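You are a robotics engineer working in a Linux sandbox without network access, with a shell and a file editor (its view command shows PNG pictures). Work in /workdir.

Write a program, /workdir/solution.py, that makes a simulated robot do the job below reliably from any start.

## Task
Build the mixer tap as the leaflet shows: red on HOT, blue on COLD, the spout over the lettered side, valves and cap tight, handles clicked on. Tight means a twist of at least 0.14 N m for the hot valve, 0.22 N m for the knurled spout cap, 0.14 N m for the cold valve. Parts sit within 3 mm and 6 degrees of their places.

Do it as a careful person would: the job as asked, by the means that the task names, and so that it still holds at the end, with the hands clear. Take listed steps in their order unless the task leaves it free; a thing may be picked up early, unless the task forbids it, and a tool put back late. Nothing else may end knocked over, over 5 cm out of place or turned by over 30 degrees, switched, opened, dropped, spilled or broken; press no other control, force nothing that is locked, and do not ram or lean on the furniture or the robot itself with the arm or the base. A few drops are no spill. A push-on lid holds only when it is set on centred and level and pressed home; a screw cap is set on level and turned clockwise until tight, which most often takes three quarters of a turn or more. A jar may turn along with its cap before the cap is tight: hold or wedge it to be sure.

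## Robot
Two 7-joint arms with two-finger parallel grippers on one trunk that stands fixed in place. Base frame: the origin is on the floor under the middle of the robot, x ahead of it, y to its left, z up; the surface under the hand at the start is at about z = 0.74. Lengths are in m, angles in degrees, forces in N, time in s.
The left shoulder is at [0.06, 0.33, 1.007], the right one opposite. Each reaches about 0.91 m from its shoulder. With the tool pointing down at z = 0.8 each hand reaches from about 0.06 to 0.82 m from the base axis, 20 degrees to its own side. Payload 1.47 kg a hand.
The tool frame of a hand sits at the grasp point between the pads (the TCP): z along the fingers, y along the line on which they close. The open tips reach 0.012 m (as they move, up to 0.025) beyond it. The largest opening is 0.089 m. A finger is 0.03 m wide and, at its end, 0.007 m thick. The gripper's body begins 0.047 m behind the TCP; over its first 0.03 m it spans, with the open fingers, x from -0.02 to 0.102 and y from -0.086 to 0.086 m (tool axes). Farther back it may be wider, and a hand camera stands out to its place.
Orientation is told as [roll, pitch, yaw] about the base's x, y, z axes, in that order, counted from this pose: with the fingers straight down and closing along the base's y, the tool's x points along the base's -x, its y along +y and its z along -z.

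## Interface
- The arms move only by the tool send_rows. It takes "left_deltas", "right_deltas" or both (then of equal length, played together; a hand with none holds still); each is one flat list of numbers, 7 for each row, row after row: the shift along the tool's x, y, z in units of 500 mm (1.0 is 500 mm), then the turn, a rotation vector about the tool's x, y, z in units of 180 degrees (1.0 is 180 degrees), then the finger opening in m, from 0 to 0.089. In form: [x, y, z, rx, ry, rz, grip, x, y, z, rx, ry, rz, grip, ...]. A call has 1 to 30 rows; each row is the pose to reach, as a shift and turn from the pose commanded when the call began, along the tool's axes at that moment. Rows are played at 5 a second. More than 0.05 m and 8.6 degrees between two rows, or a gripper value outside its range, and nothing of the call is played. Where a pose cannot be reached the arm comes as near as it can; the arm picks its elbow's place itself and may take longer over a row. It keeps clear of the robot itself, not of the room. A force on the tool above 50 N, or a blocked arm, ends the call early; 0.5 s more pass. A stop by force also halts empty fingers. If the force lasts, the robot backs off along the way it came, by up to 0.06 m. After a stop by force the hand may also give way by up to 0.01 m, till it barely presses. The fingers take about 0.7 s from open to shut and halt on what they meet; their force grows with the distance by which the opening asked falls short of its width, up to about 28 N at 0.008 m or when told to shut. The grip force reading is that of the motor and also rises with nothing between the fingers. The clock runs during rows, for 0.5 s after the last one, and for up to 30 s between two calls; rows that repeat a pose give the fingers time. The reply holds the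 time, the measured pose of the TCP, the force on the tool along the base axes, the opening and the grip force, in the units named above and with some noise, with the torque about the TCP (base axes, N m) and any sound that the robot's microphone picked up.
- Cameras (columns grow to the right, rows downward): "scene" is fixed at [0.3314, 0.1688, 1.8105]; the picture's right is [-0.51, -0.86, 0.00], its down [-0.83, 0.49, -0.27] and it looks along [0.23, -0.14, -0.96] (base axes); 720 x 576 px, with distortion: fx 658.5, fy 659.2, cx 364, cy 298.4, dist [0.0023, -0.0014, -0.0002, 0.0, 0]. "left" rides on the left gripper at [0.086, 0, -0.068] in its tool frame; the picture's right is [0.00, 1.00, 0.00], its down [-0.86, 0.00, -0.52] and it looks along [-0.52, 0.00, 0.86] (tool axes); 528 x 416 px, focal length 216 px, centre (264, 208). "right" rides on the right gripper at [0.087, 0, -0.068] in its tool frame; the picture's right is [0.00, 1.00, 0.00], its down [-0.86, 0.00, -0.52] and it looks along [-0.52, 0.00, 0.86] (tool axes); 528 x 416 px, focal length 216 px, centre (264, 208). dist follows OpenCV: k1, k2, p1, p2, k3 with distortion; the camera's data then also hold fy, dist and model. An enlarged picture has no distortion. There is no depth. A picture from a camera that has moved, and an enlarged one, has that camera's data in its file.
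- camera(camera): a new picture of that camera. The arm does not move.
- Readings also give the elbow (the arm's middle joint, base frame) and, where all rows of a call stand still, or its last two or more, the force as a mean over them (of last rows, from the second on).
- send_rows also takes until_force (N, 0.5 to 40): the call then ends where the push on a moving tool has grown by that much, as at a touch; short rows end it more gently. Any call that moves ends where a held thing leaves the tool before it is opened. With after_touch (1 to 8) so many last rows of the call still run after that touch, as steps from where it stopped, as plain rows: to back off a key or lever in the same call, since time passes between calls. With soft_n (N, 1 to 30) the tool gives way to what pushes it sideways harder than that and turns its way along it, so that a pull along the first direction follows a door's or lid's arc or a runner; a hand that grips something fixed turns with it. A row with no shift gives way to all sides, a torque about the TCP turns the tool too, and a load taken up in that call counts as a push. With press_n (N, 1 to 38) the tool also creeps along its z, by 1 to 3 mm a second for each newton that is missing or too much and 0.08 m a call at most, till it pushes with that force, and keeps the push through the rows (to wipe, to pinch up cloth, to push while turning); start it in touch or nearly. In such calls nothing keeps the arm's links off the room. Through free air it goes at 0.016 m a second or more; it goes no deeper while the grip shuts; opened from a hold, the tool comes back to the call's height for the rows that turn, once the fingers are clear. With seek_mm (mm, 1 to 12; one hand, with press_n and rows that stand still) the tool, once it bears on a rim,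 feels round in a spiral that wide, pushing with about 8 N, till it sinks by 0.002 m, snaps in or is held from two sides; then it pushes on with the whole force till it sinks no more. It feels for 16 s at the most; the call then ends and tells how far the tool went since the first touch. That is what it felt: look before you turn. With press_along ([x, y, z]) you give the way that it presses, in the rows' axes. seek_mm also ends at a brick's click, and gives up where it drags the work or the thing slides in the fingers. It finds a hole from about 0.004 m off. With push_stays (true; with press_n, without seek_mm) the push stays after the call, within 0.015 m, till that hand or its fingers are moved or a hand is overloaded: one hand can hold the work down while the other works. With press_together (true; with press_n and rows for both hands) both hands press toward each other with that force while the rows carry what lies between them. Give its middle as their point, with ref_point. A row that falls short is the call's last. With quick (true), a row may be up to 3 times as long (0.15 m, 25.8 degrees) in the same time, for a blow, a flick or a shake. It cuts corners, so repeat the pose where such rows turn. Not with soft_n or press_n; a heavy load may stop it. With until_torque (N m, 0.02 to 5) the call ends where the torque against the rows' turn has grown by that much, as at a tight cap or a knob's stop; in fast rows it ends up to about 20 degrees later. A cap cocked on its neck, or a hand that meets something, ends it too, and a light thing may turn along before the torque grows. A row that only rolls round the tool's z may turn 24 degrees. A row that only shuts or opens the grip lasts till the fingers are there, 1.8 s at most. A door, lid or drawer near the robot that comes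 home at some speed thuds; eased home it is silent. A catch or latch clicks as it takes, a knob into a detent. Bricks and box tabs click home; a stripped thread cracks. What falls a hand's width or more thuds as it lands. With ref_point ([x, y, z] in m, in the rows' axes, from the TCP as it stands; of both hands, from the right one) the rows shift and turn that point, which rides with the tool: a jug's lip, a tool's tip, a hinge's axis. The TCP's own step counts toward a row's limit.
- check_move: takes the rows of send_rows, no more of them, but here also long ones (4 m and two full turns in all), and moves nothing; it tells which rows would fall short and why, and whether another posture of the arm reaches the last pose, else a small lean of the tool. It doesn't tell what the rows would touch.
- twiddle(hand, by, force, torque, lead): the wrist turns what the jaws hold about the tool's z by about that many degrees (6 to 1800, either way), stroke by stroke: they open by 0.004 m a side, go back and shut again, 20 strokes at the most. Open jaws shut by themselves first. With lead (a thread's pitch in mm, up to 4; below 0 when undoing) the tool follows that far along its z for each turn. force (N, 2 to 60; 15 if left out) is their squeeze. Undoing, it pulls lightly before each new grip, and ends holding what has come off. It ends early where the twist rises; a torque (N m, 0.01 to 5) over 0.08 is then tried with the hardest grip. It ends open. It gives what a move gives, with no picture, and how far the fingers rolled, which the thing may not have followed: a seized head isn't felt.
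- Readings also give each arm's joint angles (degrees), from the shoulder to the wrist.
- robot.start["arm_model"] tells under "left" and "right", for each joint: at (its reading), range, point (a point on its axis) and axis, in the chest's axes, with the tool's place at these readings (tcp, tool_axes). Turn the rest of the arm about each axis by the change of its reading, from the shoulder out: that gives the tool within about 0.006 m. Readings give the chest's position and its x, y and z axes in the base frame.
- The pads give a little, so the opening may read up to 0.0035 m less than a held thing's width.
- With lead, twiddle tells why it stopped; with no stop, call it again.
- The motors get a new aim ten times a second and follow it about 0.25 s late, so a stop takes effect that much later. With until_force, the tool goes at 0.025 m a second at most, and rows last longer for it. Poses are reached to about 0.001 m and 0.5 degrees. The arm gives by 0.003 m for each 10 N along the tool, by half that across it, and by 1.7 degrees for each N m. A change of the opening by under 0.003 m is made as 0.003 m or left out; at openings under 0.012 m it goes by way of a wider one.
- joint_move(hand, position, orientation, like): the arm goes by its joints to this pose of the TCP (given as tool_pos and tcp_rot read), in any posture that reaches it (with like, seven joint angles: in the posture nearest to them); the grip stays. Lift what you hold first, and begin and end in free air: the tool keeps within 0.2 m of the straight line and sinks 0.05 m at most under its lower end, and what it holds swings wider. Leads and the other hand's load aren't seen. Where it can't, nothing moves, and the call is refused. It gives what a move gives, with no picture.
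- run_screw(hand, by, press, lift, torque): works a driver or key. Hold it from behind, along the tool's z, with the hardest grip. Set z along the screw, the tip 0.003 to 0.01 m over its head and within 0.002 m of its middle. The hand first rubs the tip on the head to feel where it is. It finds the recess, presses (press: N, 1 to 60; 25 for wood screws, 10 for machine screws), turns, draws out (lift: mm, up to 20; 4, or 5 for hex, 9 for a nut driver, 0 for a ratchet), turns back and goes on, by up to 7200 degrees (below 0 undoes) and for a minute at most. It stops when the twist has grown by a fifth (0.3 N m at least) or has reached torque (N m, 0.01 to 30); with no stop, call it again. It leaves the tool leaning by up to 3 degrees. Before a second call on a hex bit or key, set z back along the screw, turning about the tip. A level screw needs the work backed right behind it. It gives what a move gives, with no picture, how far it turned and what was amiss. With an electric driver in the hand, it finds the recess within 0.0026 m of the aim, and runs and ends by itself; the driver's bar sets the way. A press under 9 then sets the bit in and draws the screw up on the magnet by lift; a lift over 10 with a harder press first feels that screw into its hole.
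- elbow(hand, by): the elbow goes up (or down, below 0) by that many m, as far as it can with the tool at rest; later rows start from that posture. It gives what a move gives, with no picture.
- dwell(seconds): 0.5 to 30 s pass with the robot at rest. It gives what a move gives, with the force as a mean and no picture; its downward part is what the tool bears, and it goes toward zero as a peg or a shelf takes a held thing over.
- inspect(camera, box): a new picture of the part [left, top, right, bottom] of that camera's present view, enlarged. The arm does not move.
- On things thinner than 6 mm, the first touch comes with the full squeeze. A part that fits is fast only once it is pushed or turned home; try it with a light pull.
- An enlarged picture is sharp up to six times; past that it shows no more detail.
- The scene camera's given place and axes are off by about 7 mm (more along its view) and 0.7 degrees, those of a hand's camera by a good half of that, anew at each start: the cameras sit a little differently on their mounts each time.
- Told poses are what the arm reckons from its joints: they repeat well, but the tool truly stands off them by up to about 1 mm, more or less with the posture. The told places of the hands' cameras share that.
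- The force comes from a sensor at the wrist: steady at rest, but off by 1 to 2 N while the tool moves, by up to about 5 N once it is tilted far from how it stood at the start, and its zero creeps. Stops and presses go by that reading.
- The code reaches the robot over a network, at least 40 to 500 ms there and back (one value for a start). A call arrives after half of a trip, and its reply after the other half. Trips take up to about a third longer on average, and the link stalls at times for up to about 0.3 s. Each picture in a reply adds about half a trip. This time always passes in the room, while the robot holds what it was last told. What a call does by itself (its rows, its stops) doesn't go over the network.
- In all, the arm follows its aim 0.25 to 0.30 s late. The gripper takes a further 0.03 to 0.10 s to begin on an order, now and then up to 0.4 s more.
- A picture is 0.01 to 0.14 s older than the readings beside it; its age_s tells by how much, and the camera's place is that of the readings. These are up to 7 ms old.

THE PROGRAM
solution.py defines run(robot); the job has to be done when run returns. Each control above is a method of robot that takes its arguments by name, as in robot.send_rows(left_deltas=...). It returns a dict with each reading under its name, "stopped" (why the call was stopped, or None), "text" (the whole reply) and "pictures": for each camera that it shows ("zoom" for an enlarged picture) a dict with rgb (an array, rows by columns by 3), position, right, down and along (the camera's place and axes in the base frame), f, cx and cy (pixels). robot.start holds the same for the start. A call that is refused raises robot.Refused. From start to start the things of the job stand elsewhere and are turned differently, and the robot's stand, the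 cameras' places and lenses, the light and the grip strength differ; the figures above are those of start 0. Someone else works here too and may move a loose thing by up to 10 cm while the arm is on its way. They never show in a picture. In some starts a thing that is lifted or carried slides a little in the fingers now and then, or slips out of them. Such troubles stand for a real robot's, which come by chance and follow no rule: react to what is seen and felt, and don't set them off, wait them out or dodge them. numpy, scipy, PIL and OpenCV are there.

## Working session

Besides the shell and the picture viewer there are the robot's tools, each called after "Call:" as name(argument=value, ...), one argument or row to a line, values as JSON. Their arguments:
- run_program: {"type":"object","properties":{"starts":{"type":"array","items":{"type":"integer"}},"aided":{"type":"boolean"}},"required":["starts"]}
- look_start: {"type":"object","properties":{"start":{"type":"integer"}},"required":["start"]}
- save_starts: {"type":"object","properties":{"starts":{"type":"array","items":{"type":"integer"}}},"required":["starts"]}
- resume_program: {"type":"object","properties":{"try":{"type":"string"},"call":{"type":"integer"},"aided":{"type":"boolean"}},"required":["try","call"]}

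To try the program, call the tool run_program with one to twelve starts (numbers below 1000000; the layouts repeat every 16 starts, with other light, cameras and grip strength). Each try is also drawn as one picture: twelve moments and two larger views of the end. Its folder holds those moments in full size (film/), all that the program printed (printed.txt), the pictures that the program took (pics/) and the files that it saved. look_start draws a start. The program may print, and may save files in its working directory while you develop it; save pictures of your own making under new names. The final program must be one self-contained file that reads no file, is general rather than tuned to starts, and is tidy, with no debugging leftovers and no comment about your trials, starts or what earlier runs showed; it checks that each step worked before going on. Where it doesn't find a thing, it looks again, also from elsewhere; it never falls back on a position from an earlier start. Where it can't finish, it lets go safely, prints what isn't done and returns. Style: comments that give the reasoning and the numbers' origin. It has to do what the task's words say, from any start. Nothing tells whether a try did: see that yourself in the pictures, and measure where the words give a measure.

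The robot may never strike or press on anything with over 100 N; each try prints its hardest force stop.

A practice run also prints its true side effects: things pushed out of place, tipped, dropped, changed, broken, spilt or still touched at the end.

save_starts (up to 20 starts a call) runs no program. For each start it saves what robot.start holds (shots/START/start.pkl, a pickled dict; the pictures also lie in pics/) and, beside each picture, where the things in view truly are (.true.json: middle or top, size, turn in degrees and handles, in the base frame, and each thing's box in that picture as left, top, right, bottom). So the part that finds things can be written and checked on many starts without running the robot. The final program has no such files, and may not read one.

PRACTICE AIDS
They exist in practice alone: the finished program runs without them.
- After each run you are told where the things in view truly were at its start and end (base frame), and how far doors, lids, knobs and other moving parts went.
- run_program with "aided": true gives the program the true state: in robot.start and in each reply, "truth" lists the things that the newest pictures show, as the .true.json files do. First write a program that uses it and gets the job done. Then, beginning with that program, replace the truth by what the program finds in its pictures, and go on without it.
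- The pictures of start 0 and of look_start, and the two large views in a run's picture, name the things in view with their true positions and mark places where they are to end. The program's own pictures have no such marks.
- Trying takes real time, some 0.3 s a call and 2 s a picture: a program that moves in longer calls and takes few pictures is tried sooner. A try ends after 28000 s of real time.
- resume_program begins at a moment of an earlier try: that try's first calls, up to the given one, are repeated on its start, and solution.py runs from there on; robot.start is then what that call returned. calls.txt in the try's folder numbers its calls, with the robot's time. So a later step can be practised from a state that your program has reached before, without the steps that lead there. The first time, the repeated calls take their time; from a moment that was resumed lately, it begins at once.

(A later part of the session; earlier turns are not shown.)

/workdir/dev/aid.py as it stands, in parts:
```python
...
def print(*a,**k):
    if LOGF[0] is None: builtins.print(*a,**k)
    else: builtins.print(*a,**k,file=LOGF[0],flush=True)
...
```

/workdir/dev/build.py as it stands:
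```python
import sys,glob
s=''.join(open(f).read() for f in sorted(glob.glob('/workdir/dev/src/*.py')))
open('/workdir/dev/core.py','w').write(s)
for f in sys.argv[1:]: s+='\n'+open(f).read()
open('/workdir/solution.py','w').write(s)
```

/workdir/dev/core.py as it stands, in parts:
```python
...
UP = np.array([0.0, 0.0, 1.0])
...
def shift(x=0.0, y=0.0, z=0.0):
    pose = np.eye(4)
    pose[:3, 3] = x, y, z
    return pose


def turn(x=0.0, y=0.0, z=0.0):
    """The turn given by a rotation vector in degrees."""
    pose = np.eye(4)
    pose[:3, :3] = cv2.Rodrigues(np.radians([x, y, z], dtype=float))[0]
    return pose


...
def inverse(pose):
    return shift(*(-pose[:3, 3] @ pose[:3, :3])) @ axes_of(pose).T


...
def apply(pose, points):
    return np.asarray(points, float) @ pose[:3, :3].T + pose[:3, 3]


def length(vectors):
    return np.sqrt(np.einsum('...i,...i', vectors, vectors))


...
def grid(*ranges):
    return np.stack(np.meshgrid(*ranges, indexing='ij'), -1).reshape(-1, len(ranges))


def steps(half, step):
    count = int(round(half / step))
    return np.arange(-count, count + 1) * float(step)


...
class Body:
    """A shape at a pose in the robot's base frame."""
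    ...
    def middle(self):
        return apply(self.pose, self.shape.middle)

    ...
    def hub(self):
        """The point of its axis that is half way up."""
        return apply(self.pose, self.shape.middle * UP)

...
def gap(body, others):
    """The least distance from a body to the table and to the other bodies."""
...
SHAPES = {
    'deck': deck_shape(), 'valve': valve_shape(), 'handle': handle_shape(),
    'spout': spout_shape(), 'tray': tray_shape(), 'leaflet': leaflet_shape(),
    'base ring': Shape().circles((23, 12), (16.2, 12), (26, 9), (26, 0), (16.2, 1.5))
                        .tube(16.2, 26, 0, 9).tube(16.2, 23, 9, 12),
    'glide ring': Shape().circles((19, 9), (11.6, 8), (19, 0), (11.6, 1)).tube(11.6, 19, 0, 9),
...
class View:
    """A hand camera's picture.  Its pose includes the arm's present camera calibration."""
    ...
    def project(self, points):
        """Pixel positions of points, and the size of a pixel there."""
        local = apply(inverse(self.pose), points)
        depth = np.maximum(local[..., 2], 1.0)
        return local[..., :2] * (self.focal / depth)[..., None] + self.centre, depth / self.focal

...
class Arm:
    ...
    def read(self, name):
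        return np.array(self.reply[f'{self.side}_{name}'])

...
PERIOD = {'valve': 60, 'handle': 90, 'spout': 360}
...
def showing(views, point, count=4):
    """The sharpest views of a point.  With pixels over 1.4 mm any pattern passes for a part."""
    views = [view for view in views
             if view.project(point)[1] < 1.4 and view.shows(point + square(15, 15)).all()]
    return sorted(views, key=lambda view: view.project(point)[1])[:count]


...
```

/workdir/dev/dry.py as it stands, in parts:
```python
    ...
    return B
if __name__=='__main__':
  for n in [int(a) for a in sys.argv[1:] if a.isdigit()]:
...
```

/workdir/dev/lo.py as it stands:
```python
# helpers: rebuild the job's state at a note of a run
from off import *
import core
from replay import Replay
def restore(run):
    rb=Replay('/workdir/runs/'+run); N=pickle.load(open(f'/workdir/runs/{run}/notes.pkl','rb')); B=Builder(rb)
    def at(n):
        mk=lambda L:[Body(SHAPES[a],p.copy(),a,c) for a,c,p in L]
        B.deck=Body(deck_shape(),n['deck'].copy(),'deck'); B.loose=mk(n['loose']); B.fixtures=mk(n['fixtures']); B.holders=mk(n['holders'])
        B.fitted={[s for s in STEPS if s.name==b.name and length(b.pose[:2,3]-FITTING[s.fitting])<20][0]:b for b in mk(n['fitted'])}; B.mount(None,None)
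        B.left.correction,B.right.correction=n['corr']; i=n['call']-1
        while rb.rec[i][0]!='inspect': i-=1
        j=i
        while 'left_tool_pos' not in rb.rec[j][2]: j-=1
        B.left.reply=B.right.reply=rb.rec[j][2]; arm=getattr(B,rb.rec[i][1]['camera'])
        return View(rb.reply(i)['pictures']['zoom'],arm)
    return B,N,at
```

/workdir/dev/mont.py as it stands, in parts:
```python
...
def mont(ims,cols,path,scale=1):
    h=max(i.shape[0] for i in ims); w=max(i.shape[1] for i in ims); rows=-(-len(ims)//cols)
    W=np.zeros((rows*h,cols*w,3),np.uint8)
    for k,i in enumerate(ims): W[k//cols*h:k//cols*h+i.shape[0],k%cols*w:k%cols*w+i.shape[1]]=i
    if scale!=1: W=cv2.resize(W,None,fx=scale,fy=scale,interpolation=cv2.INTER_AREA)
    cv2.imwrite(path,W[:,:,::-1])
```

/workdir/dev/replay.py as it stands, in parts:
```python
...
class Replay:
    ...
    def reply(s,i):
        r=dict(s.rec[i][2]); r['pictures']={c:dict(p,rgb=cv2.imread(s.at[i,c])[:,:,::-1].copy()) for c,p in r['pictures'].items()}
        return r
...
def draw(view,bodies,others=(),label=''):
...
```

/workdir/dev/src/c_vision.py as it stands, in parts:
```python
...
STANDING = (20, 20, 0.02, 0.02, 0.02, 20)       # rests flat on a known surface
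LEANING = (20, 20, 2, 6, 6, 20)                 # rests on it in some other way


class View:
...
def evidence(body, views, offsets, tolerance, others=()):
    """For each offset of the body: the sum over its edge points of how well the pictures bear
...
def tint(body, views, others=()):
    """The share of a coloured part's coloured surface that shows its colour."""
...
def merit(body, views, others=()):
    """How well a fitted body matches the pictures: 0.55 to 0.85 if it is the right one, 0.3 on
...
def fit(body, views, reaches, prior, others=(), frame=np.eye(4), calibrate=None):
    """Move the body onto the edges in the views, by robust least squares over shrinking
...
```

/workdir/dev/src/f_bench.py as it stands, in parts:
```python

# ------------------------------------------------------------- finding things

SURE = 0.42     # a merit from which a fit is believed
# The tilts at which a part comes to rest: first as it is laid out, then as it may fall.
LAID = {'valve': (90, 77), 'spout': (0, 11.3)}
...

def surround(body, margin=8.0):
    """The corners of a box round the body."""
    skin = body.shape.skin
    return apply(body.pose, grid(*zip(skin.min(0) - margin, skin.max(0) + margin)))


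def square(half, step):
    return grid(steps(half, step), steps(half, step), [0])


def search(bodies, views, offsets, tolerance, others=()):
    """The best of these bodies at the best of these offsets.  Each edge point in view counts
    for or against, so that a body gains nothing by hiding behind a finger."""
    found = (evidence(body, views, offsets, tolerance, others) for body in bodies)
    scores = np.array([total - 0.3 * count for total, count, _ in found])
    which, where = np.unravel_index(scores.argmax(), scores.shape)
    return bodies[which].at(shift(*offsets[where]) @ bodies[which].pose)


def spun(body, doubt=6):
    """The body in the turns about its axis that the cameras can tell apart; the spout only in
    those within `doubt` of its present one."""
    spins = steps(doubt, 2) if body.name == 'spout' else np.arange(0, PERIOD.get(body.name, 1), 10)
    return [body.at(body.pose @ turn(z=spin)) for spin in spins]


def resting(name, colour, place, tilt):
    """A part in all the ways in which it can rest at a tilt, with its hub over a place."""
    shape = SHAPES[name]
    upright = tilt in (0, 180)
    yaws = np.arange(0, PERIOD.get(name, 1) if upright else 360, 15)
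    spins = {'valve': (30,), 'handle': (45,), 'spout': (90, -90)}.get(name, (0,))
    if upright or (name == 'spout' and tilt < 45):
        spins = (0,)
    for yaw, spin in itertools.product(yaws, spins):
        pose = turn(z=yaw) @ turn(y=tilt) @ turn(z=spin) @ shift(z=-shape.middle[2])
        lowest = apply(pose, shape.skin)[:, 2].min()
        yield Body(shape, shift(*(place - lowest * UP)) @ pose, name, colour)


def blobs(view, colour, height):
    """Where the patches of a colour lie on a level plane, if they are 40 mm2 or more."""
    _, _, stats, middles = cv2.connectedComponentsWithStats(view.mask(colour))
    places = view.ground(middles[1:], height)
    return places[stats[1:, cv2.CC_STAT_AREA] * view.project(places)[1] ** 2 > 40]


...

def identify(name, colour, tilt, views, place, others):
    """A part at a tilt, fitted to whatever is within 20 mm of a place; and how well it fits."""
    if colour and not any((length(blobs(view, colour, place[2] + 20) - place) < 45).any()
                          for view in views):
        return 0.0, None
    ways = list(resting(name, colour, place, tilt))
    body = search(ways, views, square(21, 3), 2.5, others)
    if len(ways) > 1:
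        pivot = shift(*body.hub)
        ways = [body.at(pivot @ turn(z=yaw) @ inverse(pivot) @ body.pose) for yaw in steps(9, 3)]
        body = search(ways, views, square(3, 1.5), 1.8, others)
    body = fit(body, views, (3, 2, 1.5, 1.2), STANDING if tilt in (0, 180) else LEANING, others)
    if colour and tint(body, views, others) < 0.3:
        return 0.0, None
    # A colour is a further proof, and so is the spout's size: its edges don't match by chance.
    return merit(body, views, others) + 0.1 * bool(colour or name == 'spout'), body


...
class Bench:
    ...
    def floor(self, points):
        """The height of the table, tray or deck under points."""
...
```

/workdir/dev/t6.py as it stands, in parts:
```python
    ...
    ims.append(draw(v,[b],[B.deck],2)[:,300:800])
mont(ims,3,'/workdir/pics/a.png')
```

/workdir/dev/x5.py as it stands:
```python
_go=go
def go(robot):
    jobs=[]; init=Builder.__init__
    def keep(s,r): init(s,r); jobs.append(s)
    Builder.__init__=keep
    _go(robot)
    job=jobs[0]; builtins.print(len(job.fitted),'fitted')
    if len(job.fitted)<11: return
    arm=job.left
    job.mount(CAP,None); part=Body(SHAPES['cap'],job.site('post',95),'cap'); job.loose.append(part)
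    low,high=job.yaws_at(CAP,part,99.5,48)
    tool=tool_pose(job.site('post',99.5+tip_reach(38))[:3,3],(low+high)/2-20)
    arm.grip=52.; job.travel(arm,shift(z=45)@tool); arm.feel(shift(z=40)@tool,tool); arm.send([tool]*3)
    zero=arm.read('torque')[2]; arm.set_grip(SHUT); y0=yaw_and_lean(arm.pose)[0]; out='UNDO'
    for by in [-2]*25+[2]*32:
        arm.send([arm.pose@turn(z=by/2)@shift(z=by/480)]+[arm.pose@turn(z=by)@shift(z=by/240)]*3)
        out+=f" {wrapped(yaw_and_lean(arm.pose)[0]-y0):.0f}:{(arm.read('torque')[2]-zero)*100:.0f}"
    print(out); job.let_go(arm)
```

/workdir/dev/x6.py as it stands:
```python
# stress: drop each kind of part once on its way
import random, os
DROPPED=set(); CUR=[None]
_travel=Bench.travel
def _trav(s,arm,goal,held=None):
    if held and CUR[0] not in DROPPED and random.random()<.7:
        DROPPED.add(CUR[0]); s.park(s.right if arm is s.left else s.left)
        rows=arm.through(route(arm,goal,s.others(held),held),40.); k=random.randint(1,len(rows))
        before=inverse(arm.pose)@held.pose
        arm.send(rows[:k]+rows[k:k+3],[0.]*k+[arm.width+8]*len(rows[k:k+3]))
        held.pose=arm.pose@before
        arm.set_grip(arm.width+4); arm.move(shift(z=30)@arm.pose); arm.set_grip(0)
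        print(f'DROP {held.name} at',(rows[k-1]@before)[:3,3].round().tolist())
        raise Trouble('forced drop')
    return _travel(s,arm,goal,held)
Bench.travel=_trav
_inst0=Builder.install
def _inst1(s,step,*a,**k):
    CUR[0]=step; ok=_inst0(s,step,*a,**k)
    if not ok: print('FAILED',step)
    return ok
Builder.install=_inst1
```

Call:
run_program(
  starts=[52,55,57,50,62,59,56,53],
)

```text
start 52: the program ran to its end; ended at 936 s after 497 calls; force stops 0; side effects: none; picture: runs/018_start52/film.png
truly, at the start (base frame, m): marble tap deck middle [0.688, 0.168, 0.794], turned 151.0 degrees; chrome base ring middle [0.63, 0.422, 0.75], turned -90.0 degrees; chrome shroud middle [0.601, 0.579, 0.762], turned -102.0 degrees; chrome base ring middle [0.63, -0.022, 0.75], turned -90.0 degrees; chrome shroud middle [0.63, -0.192, 0.762], turned -90.0 degrees; white glide ring middle [0.725, 0.512, 0.748], turned -90.0 degrees; swan neck spout middle [0.75, -0.167, 0.779], turned 0.0 degrees; hot valve middle [0.443, 0.436, 0.753], turned 84.0 degrees; hot cross handle middle [0.725, 0.422, 0.758], turned -90.0 degrees; cold valve middle [0.628, -0.137, 0.757], turned 97.0 degrees; cold cross handle middle [0.725, -0.022, 0.758], turned -90.0 degrees; knurled spout cap middle [0.725, 0.597, 0.755], turned -90.0 degrees; second tap tray middle [0.705, -0.112, 0.753], turned -90.0 degrees
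truly, at the end (base frame, m): marble tap deck middle [0.653, 0.176, 0.794], turned 150.0 degrees; chrome base ring middle [0.718, 0.132, 0.795], turned -116.0 degrees; chrome shroud middle [0.601, 0.579, 0.762], turned -102.0 degrees; chrome base ring middle [0.608, -0.062, 0.75], turned -86.0 degrees; chrome shroud middle [0.63, -0.192, 0.762], turned -90.0 degrees; white glide ring middle [0.725, 0.512, 0.748], turned -90.0 degrees; swan neck spout middle [0.75, -0.167, 0.779], turned 0.0 degrees; hot valve middle [0.443, 0.436, 0.753], turned 84.0 degrees; hot cross handle middle [0.725, 0.422, 0.758], turned -90.0 degrees; cold valve middle [0.628, -0.137, 0.757], turned 97.0 degrees; cold cross handle middle [0.725, -0.022, 0.758], turned -90.0 degrees; knurled spout cap middle [0.725, 0.597, 0.755], turned -90.0 degrees; first tap tray middle [0.705, 0.512, 0.747], turned -90.0 degrees
0 fitted

start 55: the program ran to its end; ended at 805 s after 433 calls; force stops 0; side effects: none; picture: runs/018_start55/film.png
truly, at the start (base frame, m): marble tap deck middle [0.597, 0.205, 0.794], turned 53.0 degrees; chrome base ring middle [0.58, 0.422, 0.75], turned -90.0 degrees; chrome shroud middle [0.39, 0.437, 0.758], turned -34.0 degrees; chrome base ring middle [0.58, -0.022, 0.75], turned -90.0 degrees; chrome shroud middle [0.58, -0.192, 0.762], turned -90.0 degrees; white glide ring middle [0.675, 0.512, 0.748], turned -90.0 degrees; swan neck spout middle [0.7, -0.167, 0.779], turned 0.0 degrees; hot valve middle [0.38, 0.552, 0.753], turned -67.0 degrees; hot cross handle middle [0.675, 0.422, 0.758], turned -90.0 degrees; cold valve middle [0.452, -0.048, 0.753], turned -19.0 degrees; cold cross handle middle [0.675, -0.022, 0.758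], turned -90.0 degrees; knurled spout cap middle [0.675, 0.597, 0.755], turned -90.0 degrees; second tap tray middle [0.655, -0.112, 0.753], turned -90.0 degrees
truly, at the end (base frame, m): marble tap deck middle [0.597, 0.205, 0.794], turned 53.0 degrees; chrome base ring middle [0.533, 0.144, 0.779], turned -129.0 degrees; chrome shroud middle [0.39, 0.437, 0.758], turned -34.0 degrees; chrome base ring middle [0.639, 0.282, 0.796], turned -65.0 degrees; chrome shroud middle [0.58, -0.192, 0.762], turned -90.0 degrees; white glide ring middle [0.675, 0.512, 0.748], turned -90.0 degrees; swan neck spout middle [0.7, -0.167, 0.779], turned 0.0 degrees; hot valve middle [0.38, 0.552, 0.753], turned -67.0 degrees; hot cross handle middle [0.675, 0.422, 0.758], turned -90.0 degrees; cold valve middle [0.452, -0.048, 0.753], turned -19.0 degrees; cold cross handle middle [0.675, -0.022, 0.758], turned -90.0 degrees; knurled spout cap middle [0.675, 0.597, 0.755], turned -90.0 degrees; first tap tray middle [0.655, 0.512, 0.747], turned -90.0 degrees
1 fitted

start 57: the program ran to its end; ended at 746 s after 398 calls; force stops 0; side effects: none; picture: runs/018_start57/film.png
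truly, at the start (base frame, m): marble tap deck middle [0.581, 0.195, 0.794], turned -38.0 degrees; chrome base ring middle [0.566, 0.433, 0.75], turned -96.0 degrees; chrome shroud middle [0.552, 0.645, 0.762], turned 63.0 degrees; chrome base ring middle [0.57, -0.027, 0.75], turned -91.0 degrees; chrome shroud middle [0.569, -0.197, 0.762], turned -91.0 degrees; white glide ring middle [0.67, 0.513, 0.748], turned -96.0 degrees; swan neck spout middle [0.689, -0.173, 0.779], turned -1.0 degrees; hot valve middle [0.487, 0.452, 0.753], turned -9.0 degrees; hot cross handle middle [0.661, 0.423, 0.758], turned -96.0 degrees; cold valve middle [0.496, -0.052, 0.756], turned 80.0 degrees; cold cross handle middle [0.665, -0.028, 0.758], turned -91.0 degrees; knurled spout cap middle [0.678, 0.597, 0.755], turned -96.0 degrees; second tap tray middle [0.645, -0.117, 0.753], turned -91.0 degrees
truly, at the end (base frame, m): marble tap deck middle [0.581, 0.195, 0.794], turned -38.0 degrees; chrome base ring middle [0.52, 0.261, 0.779], turned -134.0 degrees; chrome shroud middle [0.552, 0.645, 0.762], turned 63.0 degrees; chrome base ring middle [0.609, 0.052, 0.754], turned -81.0 degrees; chrome shroud middle [0.569, -0.197, 0.762], turned -91.0 degrees; white glide ring middle [0.67, 0.513, 0.748], turned -96.0 degrees; swan neck spout middle [0.689, -0.173, 0.779], turned -1.0 degrees; hot valve middle [0.487, 0.452, 0.753], turned -9.0 degrees; hot cross handle middle [0.661, 0.423, 0.758], turned -96.0 degrees; cold valve middle [0.496, -0.052, 0.756], turned 80.0 degrees; cold cross handle middle [0.665, -0.028, 0.758], turned -91.0 degrees; knurled spout cap middle [0.678, 0.597, 0.755], turned -96.0 degrees; first tap tray middle [0.65, 0.515, 0.747], turned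 -96.0 degrees
1 fitted

start 50: the program ran to its end; ended at 693 s after 391 calls; force stops 0; side effects: none; picture: runs/018_start50/film.png
truly, at the start (base frame, m): marble tap deck middle [0.615, 0.229, 0.794], turned -15.0 degrees; chrome base ring middle [0.577, 0.415, 0.75], turned -85.0 degrees; chrome shroud middle [0.544, 0.573, 0.762], turned -95.0 degrees; chrome base ring middle [0.568, -0.014, 0.75], turned -96.0 degrees; chrome shroud middle [0.551, -0.183, 0.762], turned -96.0 degrees; white glide ring middle [0.664, 0.513, 0.748], turned -85.0 degrees; swan neck spout middle [0.673, -0.17, 0.779], turned -6.0 degrees; hot valve middle [0.542, 0.497, 0.757], turned 22.0 degrees; hot cross handle middle [0.672, 0.423, 0.758], turned -85.0 degrees; cold valve middle [0.539, -0.079, 0.758], turned -62.0 degrees; cold cross handle middle [0.662, -0.023, 0.758], turned -96.0 degrees; knurled spout cap middle [0.657, 0.598, 0.755], turned -85.0 degrees; second tap tray middle [0.634, -0.111, 0.753], turned -96.0 degrees
truly, at the end (base frame, m): marble tap deck middle [0.615, 0.229, 0.794], turned -15.0 degrees; chrome base ring middle [0.541, 0.326, 0.764], turned -108.0 degrees; chrome shroud middle [0.544, 0.573, 0.762], turned -95.0 degrees; chrome base ring middle [0.534, 0.265, 0.779], turned -95.0 degrees; chrome shroud middle [0.551, -0.183, 0.762], turned -96.0 degrees; white glide ring middle [0.664, 0.513, 0.748], turned -85.0 degrees; swan neck spout middle [0.673, -0.17, 0.779], turned -6.0 degrees; hot valve middle [0.542, 0.497, 0.757], turned 22.0 degrees; hot cross handle middle [0.672, 0.423, 0.758], turned -85.0 degrees; cold valve middle [0.539, -0.079, 0.758], turned -62.0 degrees; cold cross handle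 middle [0.662, -0.023, 0.758], turned -96.0 degrees; knurled spout cap middle [0.657, 0.598, 0.755], turned -85.0 degrees; first tap tray middle [0.644, 0.511, 0.747], turned -85.0 degrees
1 fitted

start 62: the program ran to its end; ended at 1806 s after 894 calls; force stops 0; side effects: none; picture: runs/018_start62/film.png
truly, at the start (base frame, m): marble tap deck middle [0.655, 0.056, 0.794], turned -165.0 degrees; chrome base ring middle [0.597, 0.279, 0.75], turned -82.0 degrees; chrome shroud middle [0.485, 0.449, 0.758], turned 78.0 degrees; chrome base ring middle [0.63, -0.172, 0.75], turned -90.0 degrees; chrome shroud middle [0.63, -0.342, 0.762], turned -90.0 degrees; white glide ring middle [0.678, 0.382, 0.748], turned -82.0 degrees; swan neck spout middle [0.75, -0.317, 0.779], turned 0.0 degrees; hot valve middle [0.575, 0.451, 0.757], turned 142.0 degrees; hot cross handle middle [0.691, 0.293, 0.758], turned -82.0 degrees; cold valve middle [0.473, -0.198, 0.753], turned 165.0 degrees; cold cross handle middle [0.725, -0.172, 0.758], turned -90.0 degrees; knurled spout cap middle [0.666, 0.466, 0.755], turned -82.0 degrees; first tap tray middle [0.658, 0.379, 0.747], turned -82.0 degrees
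truly, at the end (base frame, m): marble tap deck middle [0.623, 0.071, 0.794], turned -169.0 degrees; chrome base ring middle [0.711, 0.072, 0.779], turned -101.0 degrees; chrome shroud middle [0.712, 0.073, 0.803], turned 44.0 degrees; chrome base ring middle [0.539, 0.041, 0.779], turned -36.0 degrees; chrome shroud middle [0.54, 0.041, 0.803], turned -28.0 degrees; white glide ring middle [0.678, 0.382, 0.748], turned -82.0 degrees; swan neck spout middle [0.75, -0.317, 0.779], turned 0.0 degrees; hot valve middle [0.712, 0.073, 0.81], turned -105.0 degrees; hot cross handle middle [0.676, 0.253, 0.759], turned 105.0 degrees; cold valve middle [0.539, 0.041, 0.81], turned 152.0 degrees; cold cross handle middle [0.725, -0.172, 0.758], turned -90.0 degrees; knurled spout cap middle [0.666, 0.466, 0.755], turned -82.0 degrees; first tap tray middle [0.658, 0.379, 0.747], turned -82.0 degrees; second tap tray middle [0.705, -0.262, 0.753], turned -90.0 degrees
6 fitted

start 59: the program ran to its end; ended at 1445 s after 786 calls; force stops 0; side effects: none; picture: runs/018_start59/film.png
truly, at the start (base frame, m): marble tap deck middle [0.656, 0.234, 0.794], turned -158.0 degrees; chrome base ring middle [0.58, 0.422, 0.75], turned -90.0 degrees; chrome shroud middle [0.364, 0.474, 0.758], turned -113.0 degrees; chrome base ring middle [0.58, -0.022, 0.75], turned -90.0 degrees; chrome shroud middle [0.58, -0.192, 0.762], turned -90.0 degrees; white glide ring middle [0.675, 0.512, 0.748], turned -90.0 degrees; swan neck spout middle [0.7, -0.167, 0.779], turned 0.0 degrees; hot valve middle [0.552, 0.597, 0.757], turned 50.0 degrees; hot cross handle middle [0.675, 0.422, 0.758], turned -90.0 degrees; cold valve middle [0.451, -0.05, 0.753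], turned 174.0 degrees; cold cross handle middle [0.675, -0.022, 0.758], turned -90.0 degrees; knurled spout cap middle [0.675, 0.597, 0.755], turned -90.0 degrees; second tap tray middle [0.655, -0.112, 0.753], turned -90.0 degrees
truly, at the end (base frame, m): marble tap deck middle [0.656, 0.234, 0.794], turned -158.0 degrees; chrome base ring middle [0.743, 0.254, 0.779], turned -109.0 degrees; chrome shroud middle [0.743, 0.253, 0.803], turned -151.0 degrees; chrome base ring middle [0.581, 0.188, 0.779], turned -101.0 degrees; chrome shroud middle [0.58, 0.188, 0.803], turned -33.0 degrees; white glide ring middle [0.674, 0.512, 0.748], turned -90.0 degrees; swan neck spout middle [0.7, -0.167, 0.779], turned 0.0 degrees; hot valve middle [0.743, 0.254, 0.81], turned -136.0 degrees; hot cross handle middle [0.743, 0.254, 0.838], turned -68.0 degrees; cold valve middle [0.58, 0.188, 0.81], turned 59.0 degrees; cold cross handle middle [0.639, 0.022, 0.76], turned 139.0 degrees; knurled spout cap middle [0.675, 0.597, 0.755], turned -90.0 degrees; first tap tray middle [0.654, 0.512, 0.747], turned -90.0 degrees
7 fitted

start 56: the program ran to its end; ended at 821 s after 436 calls; force stops 0; side effects: none; picture: runs/018_start56/film.png
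truly, at the start (base frame, m): marble tap deck middle [0.553, 0.089, 0.794], turned 17.0 degrees; chrome base ring middle [0.53, 0.322, 0.75], turned -90.0 degrees; chrome shroud middle [0.516, 0.51, 0.762], turned 0.0 degrees; chrome base ring middle [0.53, -0.122, 0.75], turned -90.0 degrees; chrome shroud middle [0.53, -0.292, 0.762], turned -90.0 degrees; white glide ring middle [0.625, 0.412, 0.748], turned -90.0 degrees; swan neck spout middle [0.65, -0.267, 0.779], turned 0.0 degrees; hot valve middle [0.525, 0.45, 0.757], turned -47.0 degrees; hot cross handle middle [0.625, 0.322, 0.758], turned -90.0 degrees; cold valve middle [0.426, -0.145, 0.753], turned -174.0 degrees; cold cross handle middle [0.625, -0.122, 0.758], turned -90.0 degrees; knurled spout cap middle [0.625, 0.497, 0.755], turned -90.0 degrees; second tap tray middle [0.605, -0.212, 0.753], turned -90.0 degrees; first tap tray middle [0.605, 0.412, 0.747], turned -90.0 degrees
truly, at the end (base frame, m): marble tap deck middle [0.553, 0.089, 0.794], turned 17.0 degrees; chrome base ring middle [0.466, 0.076, 0.779], turned -127.0 degrees; chrome shroud middle [0.516, 0.51, 0.762], turned 0.0 degrees; chrome base ring middle [0.634, 0.129, 0.779], turned -72.0 degrees; chrome shroud middle [0.53, -0.292, 0.762], turned -90.0 degrees; white glide ring middle [0.625, 0.412, 0.748], turned -90.0 degrees; swan neck spout middle [0.65, -0.267, 0.779], turned 0.0 degrees; hot valve middle [0.249, 0.21, 0.753], turned 92.0 degrees; hot cross handle middle [0.625, 0.322, 0.758], turned -90.0 degrees; cold valve middle [0.426, -0.145, 0.753], turned -174.0 degrees; cold cross handle middle [0.625, -0.122, 0.758], turned -90.0 degrees; knurled spout cap middle [0.625, 0.497, 0.755], turned -90.0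 degrees; first tap tray middle [0.605, 0.412, 0.747], turned -90.0 degrees; second tap tray middle [0.605, -0.212, 0.753], turned -90.0 degrees
2 fitted

start 53: the program ran to its end; ended at 638 s after 345 calls; force stops 0; side effects: none; picture: runs/018_start53/film.png
truly, at the start (base frame, m): marble tap deck middle [0.624, 0.162, 0.794], turned -178.0 degrees; chrome base ring middle [0.58, 0.322, 0.75], turned -90.0 degrees; chrome shroud middle [0.485, 0.367, 0.758], turned -160.0 degrees; chrome base ring middle [0.565, -0.118, 0.75], turned -98.0 degrees; chrome shroud middle [0.54, -0.287, 0.762], turned -98.0 degrees; white glide ring middle [0.675, 0.412, 0.748], turned -90.0 degrees; swan neck spout middle [0.663, -0.279, 0.779], turned -8.0 degrees; hot valve middle [0.475, 0.45, 0.753], turned -31.0 degrees; hot cross handle middle [0.675, 0.322, 0.758], turned -90.0 degrees; cold valve middle [0.521, -0.186, 0.757], turned -68.0 degrees; cold cross handle middle [0.659, -0.132, 0.758], turned -98.0 degrees; knurled spout cap middle [0.675, 0.497, 0.755], turned -90.0 degrees; second tap tray middle [0.626, -0.219, 0.753], turned -98.0 degrees
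truly, at the end (base frame, m): marble tap deck middle [0.624, 0.162, 0.794], turned -178.0 degrees; chrome base ring middle [0.603, 0.283, 0.756], turned -94.0 degrees; chrome shroud middle [0.485, 0.367, 0.758], turned -160.0 degrees; chrome base ring middle [0.565, -0.118, 0.75], turned -98.0 degrees; chrome shroud middle [0.54, -0.287, 0.762], turned -98.0 degrees; white glide ring middle [0.675, 0.412, 0.748], turned -90.0 degrees; swan neck spout middle [0.663, -0.279, 0.779], turned -8.0 degrees; hot valve middle [0.475, 0.45, 0.753], turned -31.0 degrees; hot cross handle middle [0.675, 0.322, 0.758], turned -90.0 degrees; cold valve middle [0.521, -0.186, 0.757], turned -68.0 degrees; cold cross handle middle [0.659, -0.132, 0.758], turned -98.0 degrees; knurled spout cap middle [0.675, 0.497, 0.755], turned -90.0 degrees; first tap tray middle [0.655, 0.412, 0.747], turned -90.0 degrees; second tap tray middle [0.626, -0.219, 0.753], turned -98.0 degrees
0 fitted
```

```bash
cd /workdir; for s in 52 55 57 50 62 59 56 53; do echo "== $s"; grep -E "^DROP|^(red|blue|base|shr|gl|sp|cap|Look|Draw).*\.$" runs/018_start$s/log.txt | grep -v "forced" | sed 's/^[a-z ]* on [A-Za-z ]*: //' | cut -c1-70 | uniq -c | sed 's/^ *//' | tr '\n' '|'; echo; done; ls runs/018_start52/film | head -20; cat dev/mont.py
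```

```text
== 52
1 DROP base ring at [711.0, 158.0, 862.0]|2 the base ring does not go on.|1 the base ring is not where it was.|1 the base ring does not go on.|2 no way to grip the base ring.|
== 55
1 the base ring is not where it was.|1 DROP base ring at [533.0, 144.0, 852.0]|1 DROP base ring at [639.0, 284.0, 852.0]|6 no way to grip the base ring.|
== 57
1 DROP base ring at [529.0, 295.0, 837.0]|1 DROP base ring at [605.0, 45.0, 837.0]|6 no way to grip the base ring.|
== 50
1 DROP base ring at [545.0, 302.0, 836.0]|1 the base ring is not to be seen.|6 no way to grip the base ring.|
== 62
1 DROP base ring at [711.0, 73.0, 812.0]|1 the base ring does not go on.|1 DROP base ring at [409.0, 49.0, 833.0]|1 no room for the hand at the base ring.|1 DROP valve at [517.0, 284.0, 807.0]|1 DROP valve at [450.0, -100.0, 785.0]|1 DROP shroud at [595.0, -277.0, 785.0]|1 DROP handle at [708.0, 110.0, 862.0]|6 no way to grip the handle.|
== 59
1 DROP base ring at [742.0, 254.0, 836.0]|1 DROP valve at [501.0, 498.0, 798.0]|1 DROP valve at [440.0, -26.0, 780.0]|1 DROP shroud at [479.0, 35.0, 785.0]|1 DROP handle at [673.0, 422.0, 795.0]|1 DROP handle at [674.0, -21.0, 861.0]|2 no way to grip the handle.|1 the fingers missed the handle.|3 no way to grip the handle.|
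== 56
1 DROP base ring at [475.0, 111.0, 837.0]|1 DROP valve at [410.0, -50.0, 755.0]|1 the left arm stopped in row 5 (left hand): the held thing left the too|1 the valve is not to be seen.|1 the valve is not where it was.|2 the valve is not to be seen.|1 no way to grip the valve.|
== 53
1 DROP base ring at [601.0, 294.0, 837.0]|1 no way to grip the base ring.|1 the base ring has slid too far in the fingers.|4 no way to grip the base ring.|
00_0s.png
01_27s.png
02_62s.png
03_93s.png
04_149s.png
05_190s.png
06_239s.png
07_325s.png
08_432s.png
09_589s.png
10_758s.png
11_936s.png
import numpy as np, cv2
def mont(ims,cols,path,scale=1):
    h=max(i.shape[0] for i in ims); w=max(i.shape[1] for i in ims); rows=-(-len(ims)//cols)
    W=np.zeros((rows*h,cols*w,3),np.uint8)
    for k,i in enumerate(ims): W[k//cols*h:k//cols*h+i.shape[0],k%cols*w:k%cols*w+i.shape[1]]=i
    if scale!=1: W=cv2.resize(W,None,fx=scale,fy=scale,interpolation=cv2.INTER_AREA)
    cv2.imwrite(path,W[:,:,::-1])
```

```bash
cd /workdir/dev; cat > sv.py <<'E'
# sv.py RUN x y z ... : the sharpest two views of a point in the run's last survey, with the loose parts drawn
from lo import *
def survey_views(run,which=-1):
    rb=Replay('/workdir/runs/'+run); B,N,at=restore(run); ns=[n for n in N if n['what']=='survey']; n=ns[which]; at(n); V=[]; last=None
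    first=n['call']-1; k=0
    while k<30:
        k+=rb.rec[first][0]=='inspect'; first-=1
    for i in range(first-8,n['call']):
        nm,kw,r=rb.rec[i]
        if 'left_tool_pos' in r: last=r
        if nm=='inspect' and i>first:
            B.left.reply=B.right.reply=last; V.append(View(rb.reply(i)['pictures']['zoom'],getattr(B,kw['camera'])))
    return B,V,ns
CASES={'018_start52':(718,132,795),'018_start55':(639,282,796),'018_start57':(609,52,754),'018_start50':(541,326,764),'018_start62':(676,253,759),'018_start59':(639,22,760),'018_start53':(603,283,756),'018_start56':(249,210,753)}
if __name__=='__main__':
    ims=[]
    for run,p in CASES.items():
        B,V,ns=survey_views(run); p=np.array(p,float)
        near=[b for b in B.loose if length(b.hub-p)<50]; print(run,[(b.name,b.hub.round().tolist(),round(b.tilt)) for b in near])
        for v in (showing(V,p,2)+V[:2])[:2]:
            (u,w),s=v.project(p); im=draw(v,near,[],3); u,w=int(np.clip(u*3,190,528*3-190)),int(np.clip(w*3,150,416*3-150)); ims.append(im[w-150:w+150,u-190:u+190])
    mont(ims,4,'/workdir/pics/a.png')
E
python3 sv.py
```

```text
018_start52 [('base ring', [725.0, 124.0, 779.0], 180)]
018_start55 []
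018_start57 []
018_start50 []
018_start62 [('handle', [677.0, 253.0, 758.0], 180)]
018_start59 [('handle', [639.0, 22.0, 758.0], 180)]
018_start53 [('base ring', [601.0, 284.0, 750.0], 180)]
018_start56 []
```

View /workdir/pics/a.png

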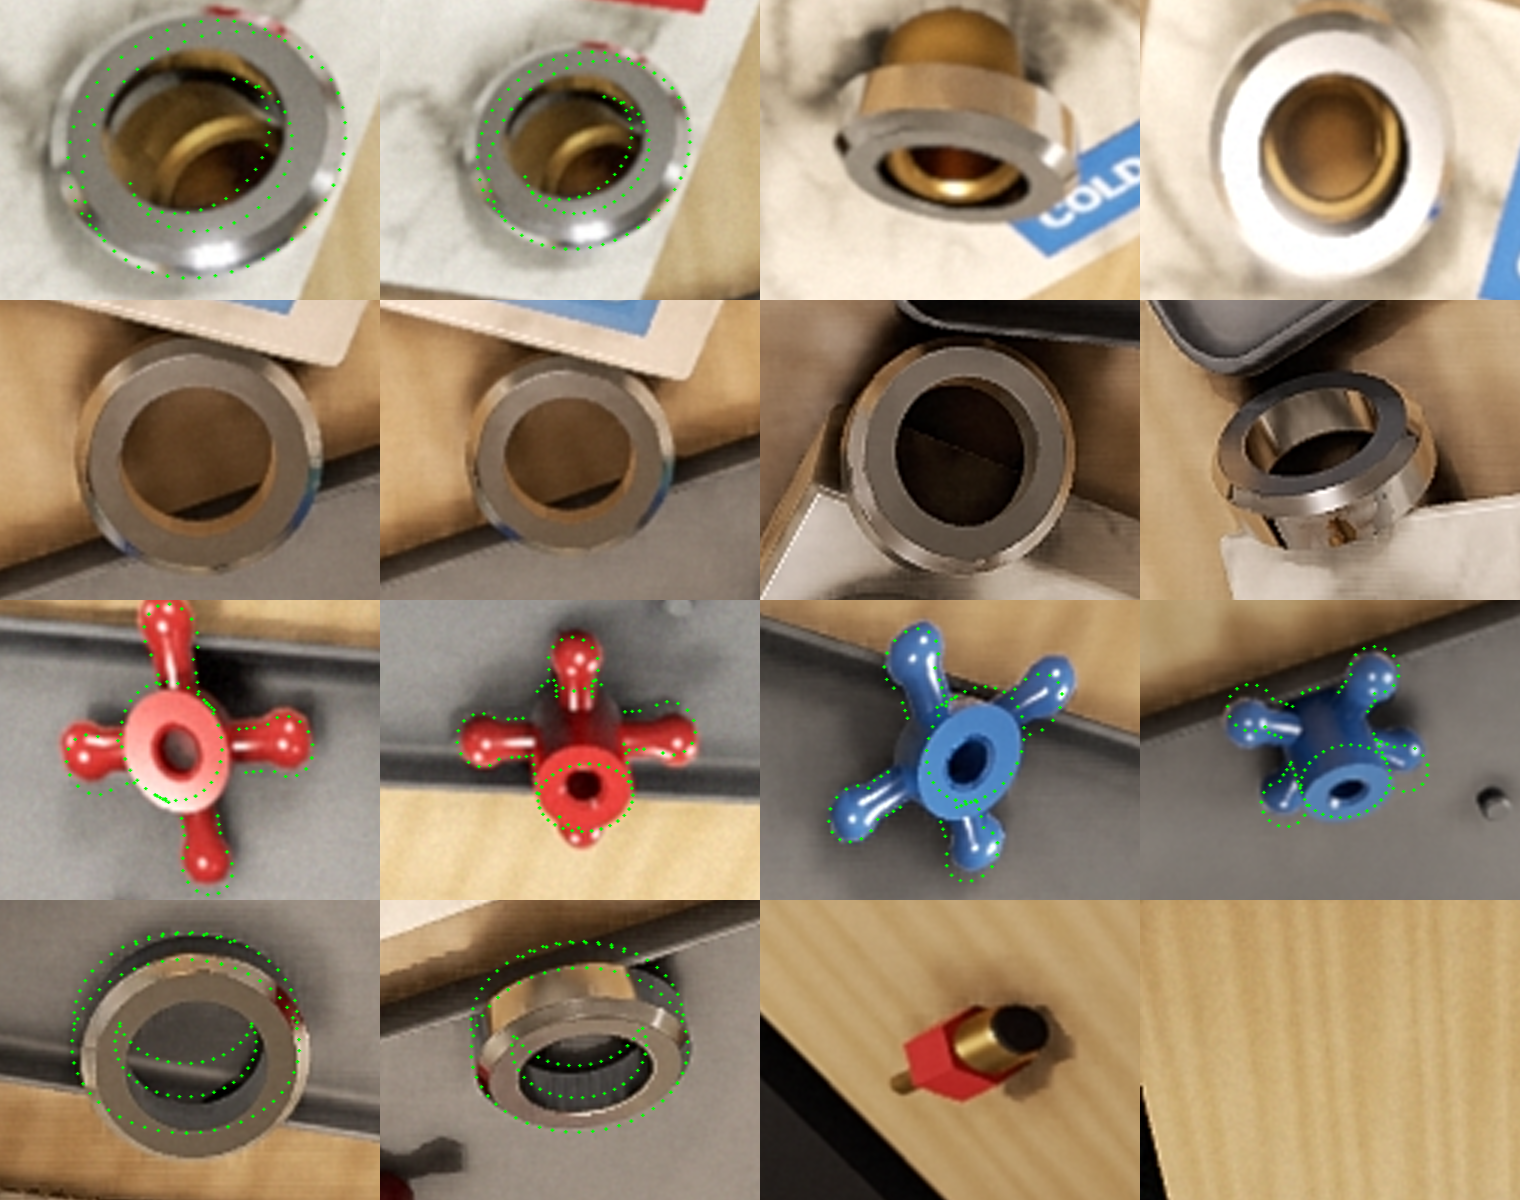

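```bash
cd /workdir/dev; python3 - <<'E'
p='src/f_bench.py'; s=open(p).read()
a=s.index("# The tilts at which a part"); b=s.index("def surround(")
s=s[:a]+'''# The tilts at which the parts lie, if not upright: a valve on a flat, perhaps tipped onto its
# thread, and the spout tipped onto its nozzle.
LAID = {'valve': (90, 77), 'spout': (0, 11.3)}


'''+s[b:]
a=s.index("def search("); b=s.index("def spun(")
s=s[:a]+'''def ranked(bodies, views, offsets, tolerance, others=()):
    """Each of these bodies at the best of these offsets, the likeliest first.  Every edge point
    in view counts for or against, so that a body gains nothing by hiding behind a finger."""
    found = []
    for body in bodies:
        total, count, _ = evidence(body, views, offsets, tolerance, others)
        scores = total - 0.3 * count
        found.append((scores.max(), body.at(shift(*offsets[scores.argmax()]) @ body.pose)))
    return [body for _, body in sorted(found, key=lambda entry: -entry[0])]


def search(bodies, views, offsets, tolerance, others=()):
    return ranked(bodies, views, offsets, tolerance, others)[0]


'''+s[b:]
a=s.index("def resting("); b=s.index("def blobs(")
s=s[:a]+'''def resting(kind, place, yaw, tilt, spin):
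    """A part with its hub over a place and its lowest point level with it."""
    shape = SHAPES[kind[0]]
    pose = turn(z=yaw) @ turn(y=tilt) @ turn(z=spin) @ shift(z=-shape.middle[2])
    return Body(shape, shift(*(place - apply(pose, shape.skin)[:, 2].min() * UP)) @ pose, *kind)


'''+s[b:]
a=s.index("def identify("); b=s.index("# ------",a)
s=s[:a]+'''def as_laid(kind, views, place, others):
    """Fits of a part, as it would lie on level ground, to what is within 20 mm of a place."""
    for tilt in LAID.get(kind[0], (0,)):
        yaws = np.arange(0, 360 if tilt else PERIOD.get(kind[0], 1), 15)
        ways = [resting(kind, place, yaw, tilt, 30 * (kind[0] == 'valve')) for yaw in yaws]
        body = search(ways, views, square(21, 3), 2.5, others)
        if len(ways) > 1:
            pivot = shift(*body.hub)
            ways = [body.at(pivot @ turn(z=yaw) @ inverse(pivot) @ body.pose) for yaw in steps(9, 3)]
            body = search(ways, views, square(3, 1.5), 1.8, others)
        yield fit(body, views, (3, 2, 1.5, 1.2), LEANING if tilt else STANDING, others)


def as_fallen(kind, views, place, others):
    """Fits of a part in any attitude, up to 40 mm over a place: it may lean or hang on things."""
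    tilts = np.arange(0, 91 if kind[0] == 'glide ring' else 181, 18)    # that ring has no top side
    ways = [resting(kind, place, yaw, tilt, spin) for tilt in tilts
            for yaw in np.linspace(0, 360, int(20 * np.sin(np.radians(tilt))) + 1, endpoint=False)
            for spin in np.arange(0, PERIOD.get(kind[0], 1), 22.5)]
    offsets = grid(steps(20, 5), steps(20, 5), np.arange(0, 41, 5.0))
    for body in ranked(ways, views[:3], offsets, 3.5, others)[:12]:
        body = fit(body, views, (6, 5, 4, 3), FREE, others)
        yield fit(body, views, (3, 2, 1.5, 1.2), FREE, others)


def identify(kind, fits, views, place, others):
    """The best of a part's fits at a place, and how good it is."""
    name, colour = kind
    if colour and not any((length(blobs(view, colour, place[2] + 20) - place - 20 * UP) < 40).any()
                          for view in views):
        return 0.0, None
    # A colour is a further proof, and so is the spout's size: its edges don't match by chance.
    found = [(merit(body, views, others) + 0.1 * bool(colour or name == 'spout'), body)
             for body in fits(kind, views, place, others)
             if not colour or tint(body, views, others) > 0.3]
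    return max(found, key=lambda guess: guess[0], default=(0.0, None))


'''+s[b:]
open(p,'w').write(s)
p='src/c_vision.py'; s=open(p).read()
s=s.replace('''# rests on it in some other way
''','''# rests on it in some other way
FREE = (20, 20, 20, 30, 30, 30)
''')
open(p,'w').write(s)
E
cd ..; python3 dev/build.py dev/aid.py dev/aid2.py dev/x5.py dev/x6.py; cd dev; cat > t7.py <<'E'
from sv import *
ims=[]
for run,p in CASES.items():
    if run[-2:] not in sys.argv[1:]: continue
    B,V,ns=survey_views(run); p=np.array(p,float)
    kind={'62':('handle','red'),'59':('handle','blue'),'56':('valve','red')}.get(run[-2:],('base ring',None))
    place=np.r_[p[:2]+(7,-6),B.floor(p)]; near=showing(V,place+10*UP); t=time.time()
    if not near: print(run,'no views'); continue
    F=[(round(merit(b,near,[B.deck]),2),b) for b in as_fallen(kind,near,place,[B.deck])]
    m,b=max(F,key=lambda f:f[0]); print(run,len(near),f'{time.time()-t:.0f}s',m,(b.middle-p).round(1),round(b.tilt),'gap',round(gap(b,[B.deck]+B.fixtures),1),[(m,round(b.tilt)) for m,b in F],'laid',round(identify(kind,as_laid,near,place,[B.deck])[0],2))
    for v in near[:2]:
        (u,w),s=v.project(p); im=draw(v,[b],[B.deck],3); u,w=int(np.clip(u*3,190,528*3-190)),int(np.clip(w*3,150,416*3-150)); ims.append(im[w-150:w+150,u-190:u+190])
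mont(ims,4,f'/workdir/pics/a{sys.argv[1]}.png')
E
(python3 t7.py 52 55 57 50 > /tmp/a.txt 2>&1 &); python3 t7.py 62 59 53 56 2>&1 | sed 's/np.float64//g'; sleep 3; sed 's/np.float64//g' /tmp/a.txt
```

```text
018_start62 4 17s 0.48 [ 1.6 -0.7 -1. ] 166 gap -1.7 [((0.48), 166), ((0.48), 169), ((0.48), 168), ((0.4), 165), ((0.29), 147), ((0.32), 169), ((0.31), 143), ((0.14), 97), ((0.35), 169), ((0.4), 13), ((0.39), 10), ((0.2), 119)] laid 0.46
018_start59 4 17s 0.7 [ 0.   0.1 -1. ] 164 gap -2.4 [((0.7), 164), ((0.26), 53), ((0.7), 164), ((0.69), 164), ((0.3), 23), ((0.18), 75), ((0.7), 164), ((0.4), 162), ((0.12), 60), ((0.31), 121), ((0.18), 73), ((0.32), 130)] laid 0.42
018_start53 4 5s 0.59 [-0.4  0.5  0.3] 14 gap -0.3 [((0.59), 14), ((0.59), 14), ((0.51), 5), ((0.59), 14), ((0.54), 167), ((0.43), 14), ((0.59), 14), ((0.37), 43), ((0.54), 169), ((0.46), 160), ((0.52), 172), ((0.46), 10)] laid 0.48
018_start56 1 5s 0.83 [-2.4 -3.7 -3.8] 92 gap -6.0 [((0.57), 93), ((0.56), 120), ((0.83), 92), ((0.54), 118), ((0.43), 136), ((0.82), 92), ((0.82), 92), ((0.38), 135), ((0.38), 126), ((0.34), 150), ((0.83), 92), ((0.83), 92)] laid 0.9
018_start52 2 3s 0.71 [ 1.4  1.3 -2.2] 42 gap -2.1 [((0.69), 42), ((0.69), 42), ((0.7), 42), ((0.59), 29), ((0.69), 43), ((0.6), 141), ((0.71), 42), ((0.42), 71), ((0.7), 42), ((0.41), 72), ((0.46), 23), ((0.69), 42)] laid 0.4
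018_start55 4 6s 0.51 [ 0.6 -0.5 -5.1] 6 gap 4.8 [((0.48), 13), ((0.43), 24), ((0.41), 13), ((0.51), 6), ((0.4), 14), ((0.43), 16), ((0.41), 20), ((0.41), 14), ((0.41), 40), ((0.46), 30), ((0.42), 29), ((0.5), 177)] laid 0.42
018_start57 4 6s 0.69 [-1.   0.5  1. ] 19 gap 1.0 [((0.69), 19), ((0.48), 29), ((0.69), 19), ((0.49), 29), ((0.69), 19), ((0.27), 55), ((0.68), 19), ((0.34), 56), ((0.33), 34), ((0.33), 51), ((0.33), 49), ((0.42), 140)] laid 0.36
018_start50 4 5s 0.64 [ 1.9 -0.4 -0.3] 51 gap 0.0 [((0.64), 51), ((0.63), 51), ((0.49), 39), ((0.58), 49), ((0.43), 25), ((0.44), 21), ((0.48), 49), ((0.44), 67), ((0.44), 33), ((0.48), 34), ((0.49), 50), ((0.39), 69)] laid 0.38
```

```bash
cd /workdir/dev; sed -i 's/for body in ranked(ways, views\[:3\], offsets, 3.5, others)\[:12\]:/for body in ranked(ways, views[:3], offsets, 3.5)[:12]:/' src/f_bench.py; cd ..; python3 dev/build.py dev/aid.py dev/aid2.py dev/x5.py dev/x6.py; cd dev; (python3 t7.py 52 55 50 > /tmp/a.txt 2>&1 &); python3 t7.py 62 59 53 2>&1 | sed 's/np.float64//g' | cut -c1-100; sed 's/np.float64//g' /tmp/a.txt | cut -c1-200; python3 -c "
import cv2,numpy as np
a,b=cv2.imread('../pics/a52.png'),cv2.imread('../pics/a62.png'); cv2.imwrite('../pics/a.png',np.vstack([a,b]))"
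```

```text
018_start62 4 16s 0.48 [ 1.6 -0.7 -1. ] 166 gap -1.7 [((0.48), 166), ((0.48), 169), ((0.48), 168), (
018_start59 4 16s 0.7 [ 0.   0.1 -1. ] 164 gap -2.4 [((0.7), 164), ((0.26), 53), ((0.7), 164), ((0.6
018_start53 4 5s 0.59 [-0.4  0.5  0.3] 14 gap -0.3 [((0.59), 14), ((0.59), 14), ((0.51), 5), ((0.59)
018_start52 2 3s 0.71 [ 1.4  1.3 -2.2] 42 gap -2.1 [((0.69), 42), ((0.59), 29), ((0.69), 42), ((0.46), 22), ((0.7), 42), ((0.6), 26), ((0.43), 14), ((0.6), 141), ((0.56), 158), ((0.69), 43), ((0.71), 
018_start55 4 5s 0.51 [ 0.6 -0.5 -5.1] 6 gap 4.8 [((0.51), 6), ((0.4), 14), ((0.48), 9), ((0.48), 13), ((0.41), 13), ((0.43), 24), ((0.43), 16), ((0.41), 14), ((0.41), 40), ((0.5), 177), ((0.37), 34),
018_start50 4 5s 0.64 [ 1.9 -0.4 -0.3] 51 gap 0.0 [((0.49), 39), ((0.43), 25), ((0.64), 51), ((0.44), 21), ((0.63), 51), ((0.58), 49), ((0.43), 35), ((0.42), 24), ((0.48), 49), ((0.44), 67), ((0.56), 
```

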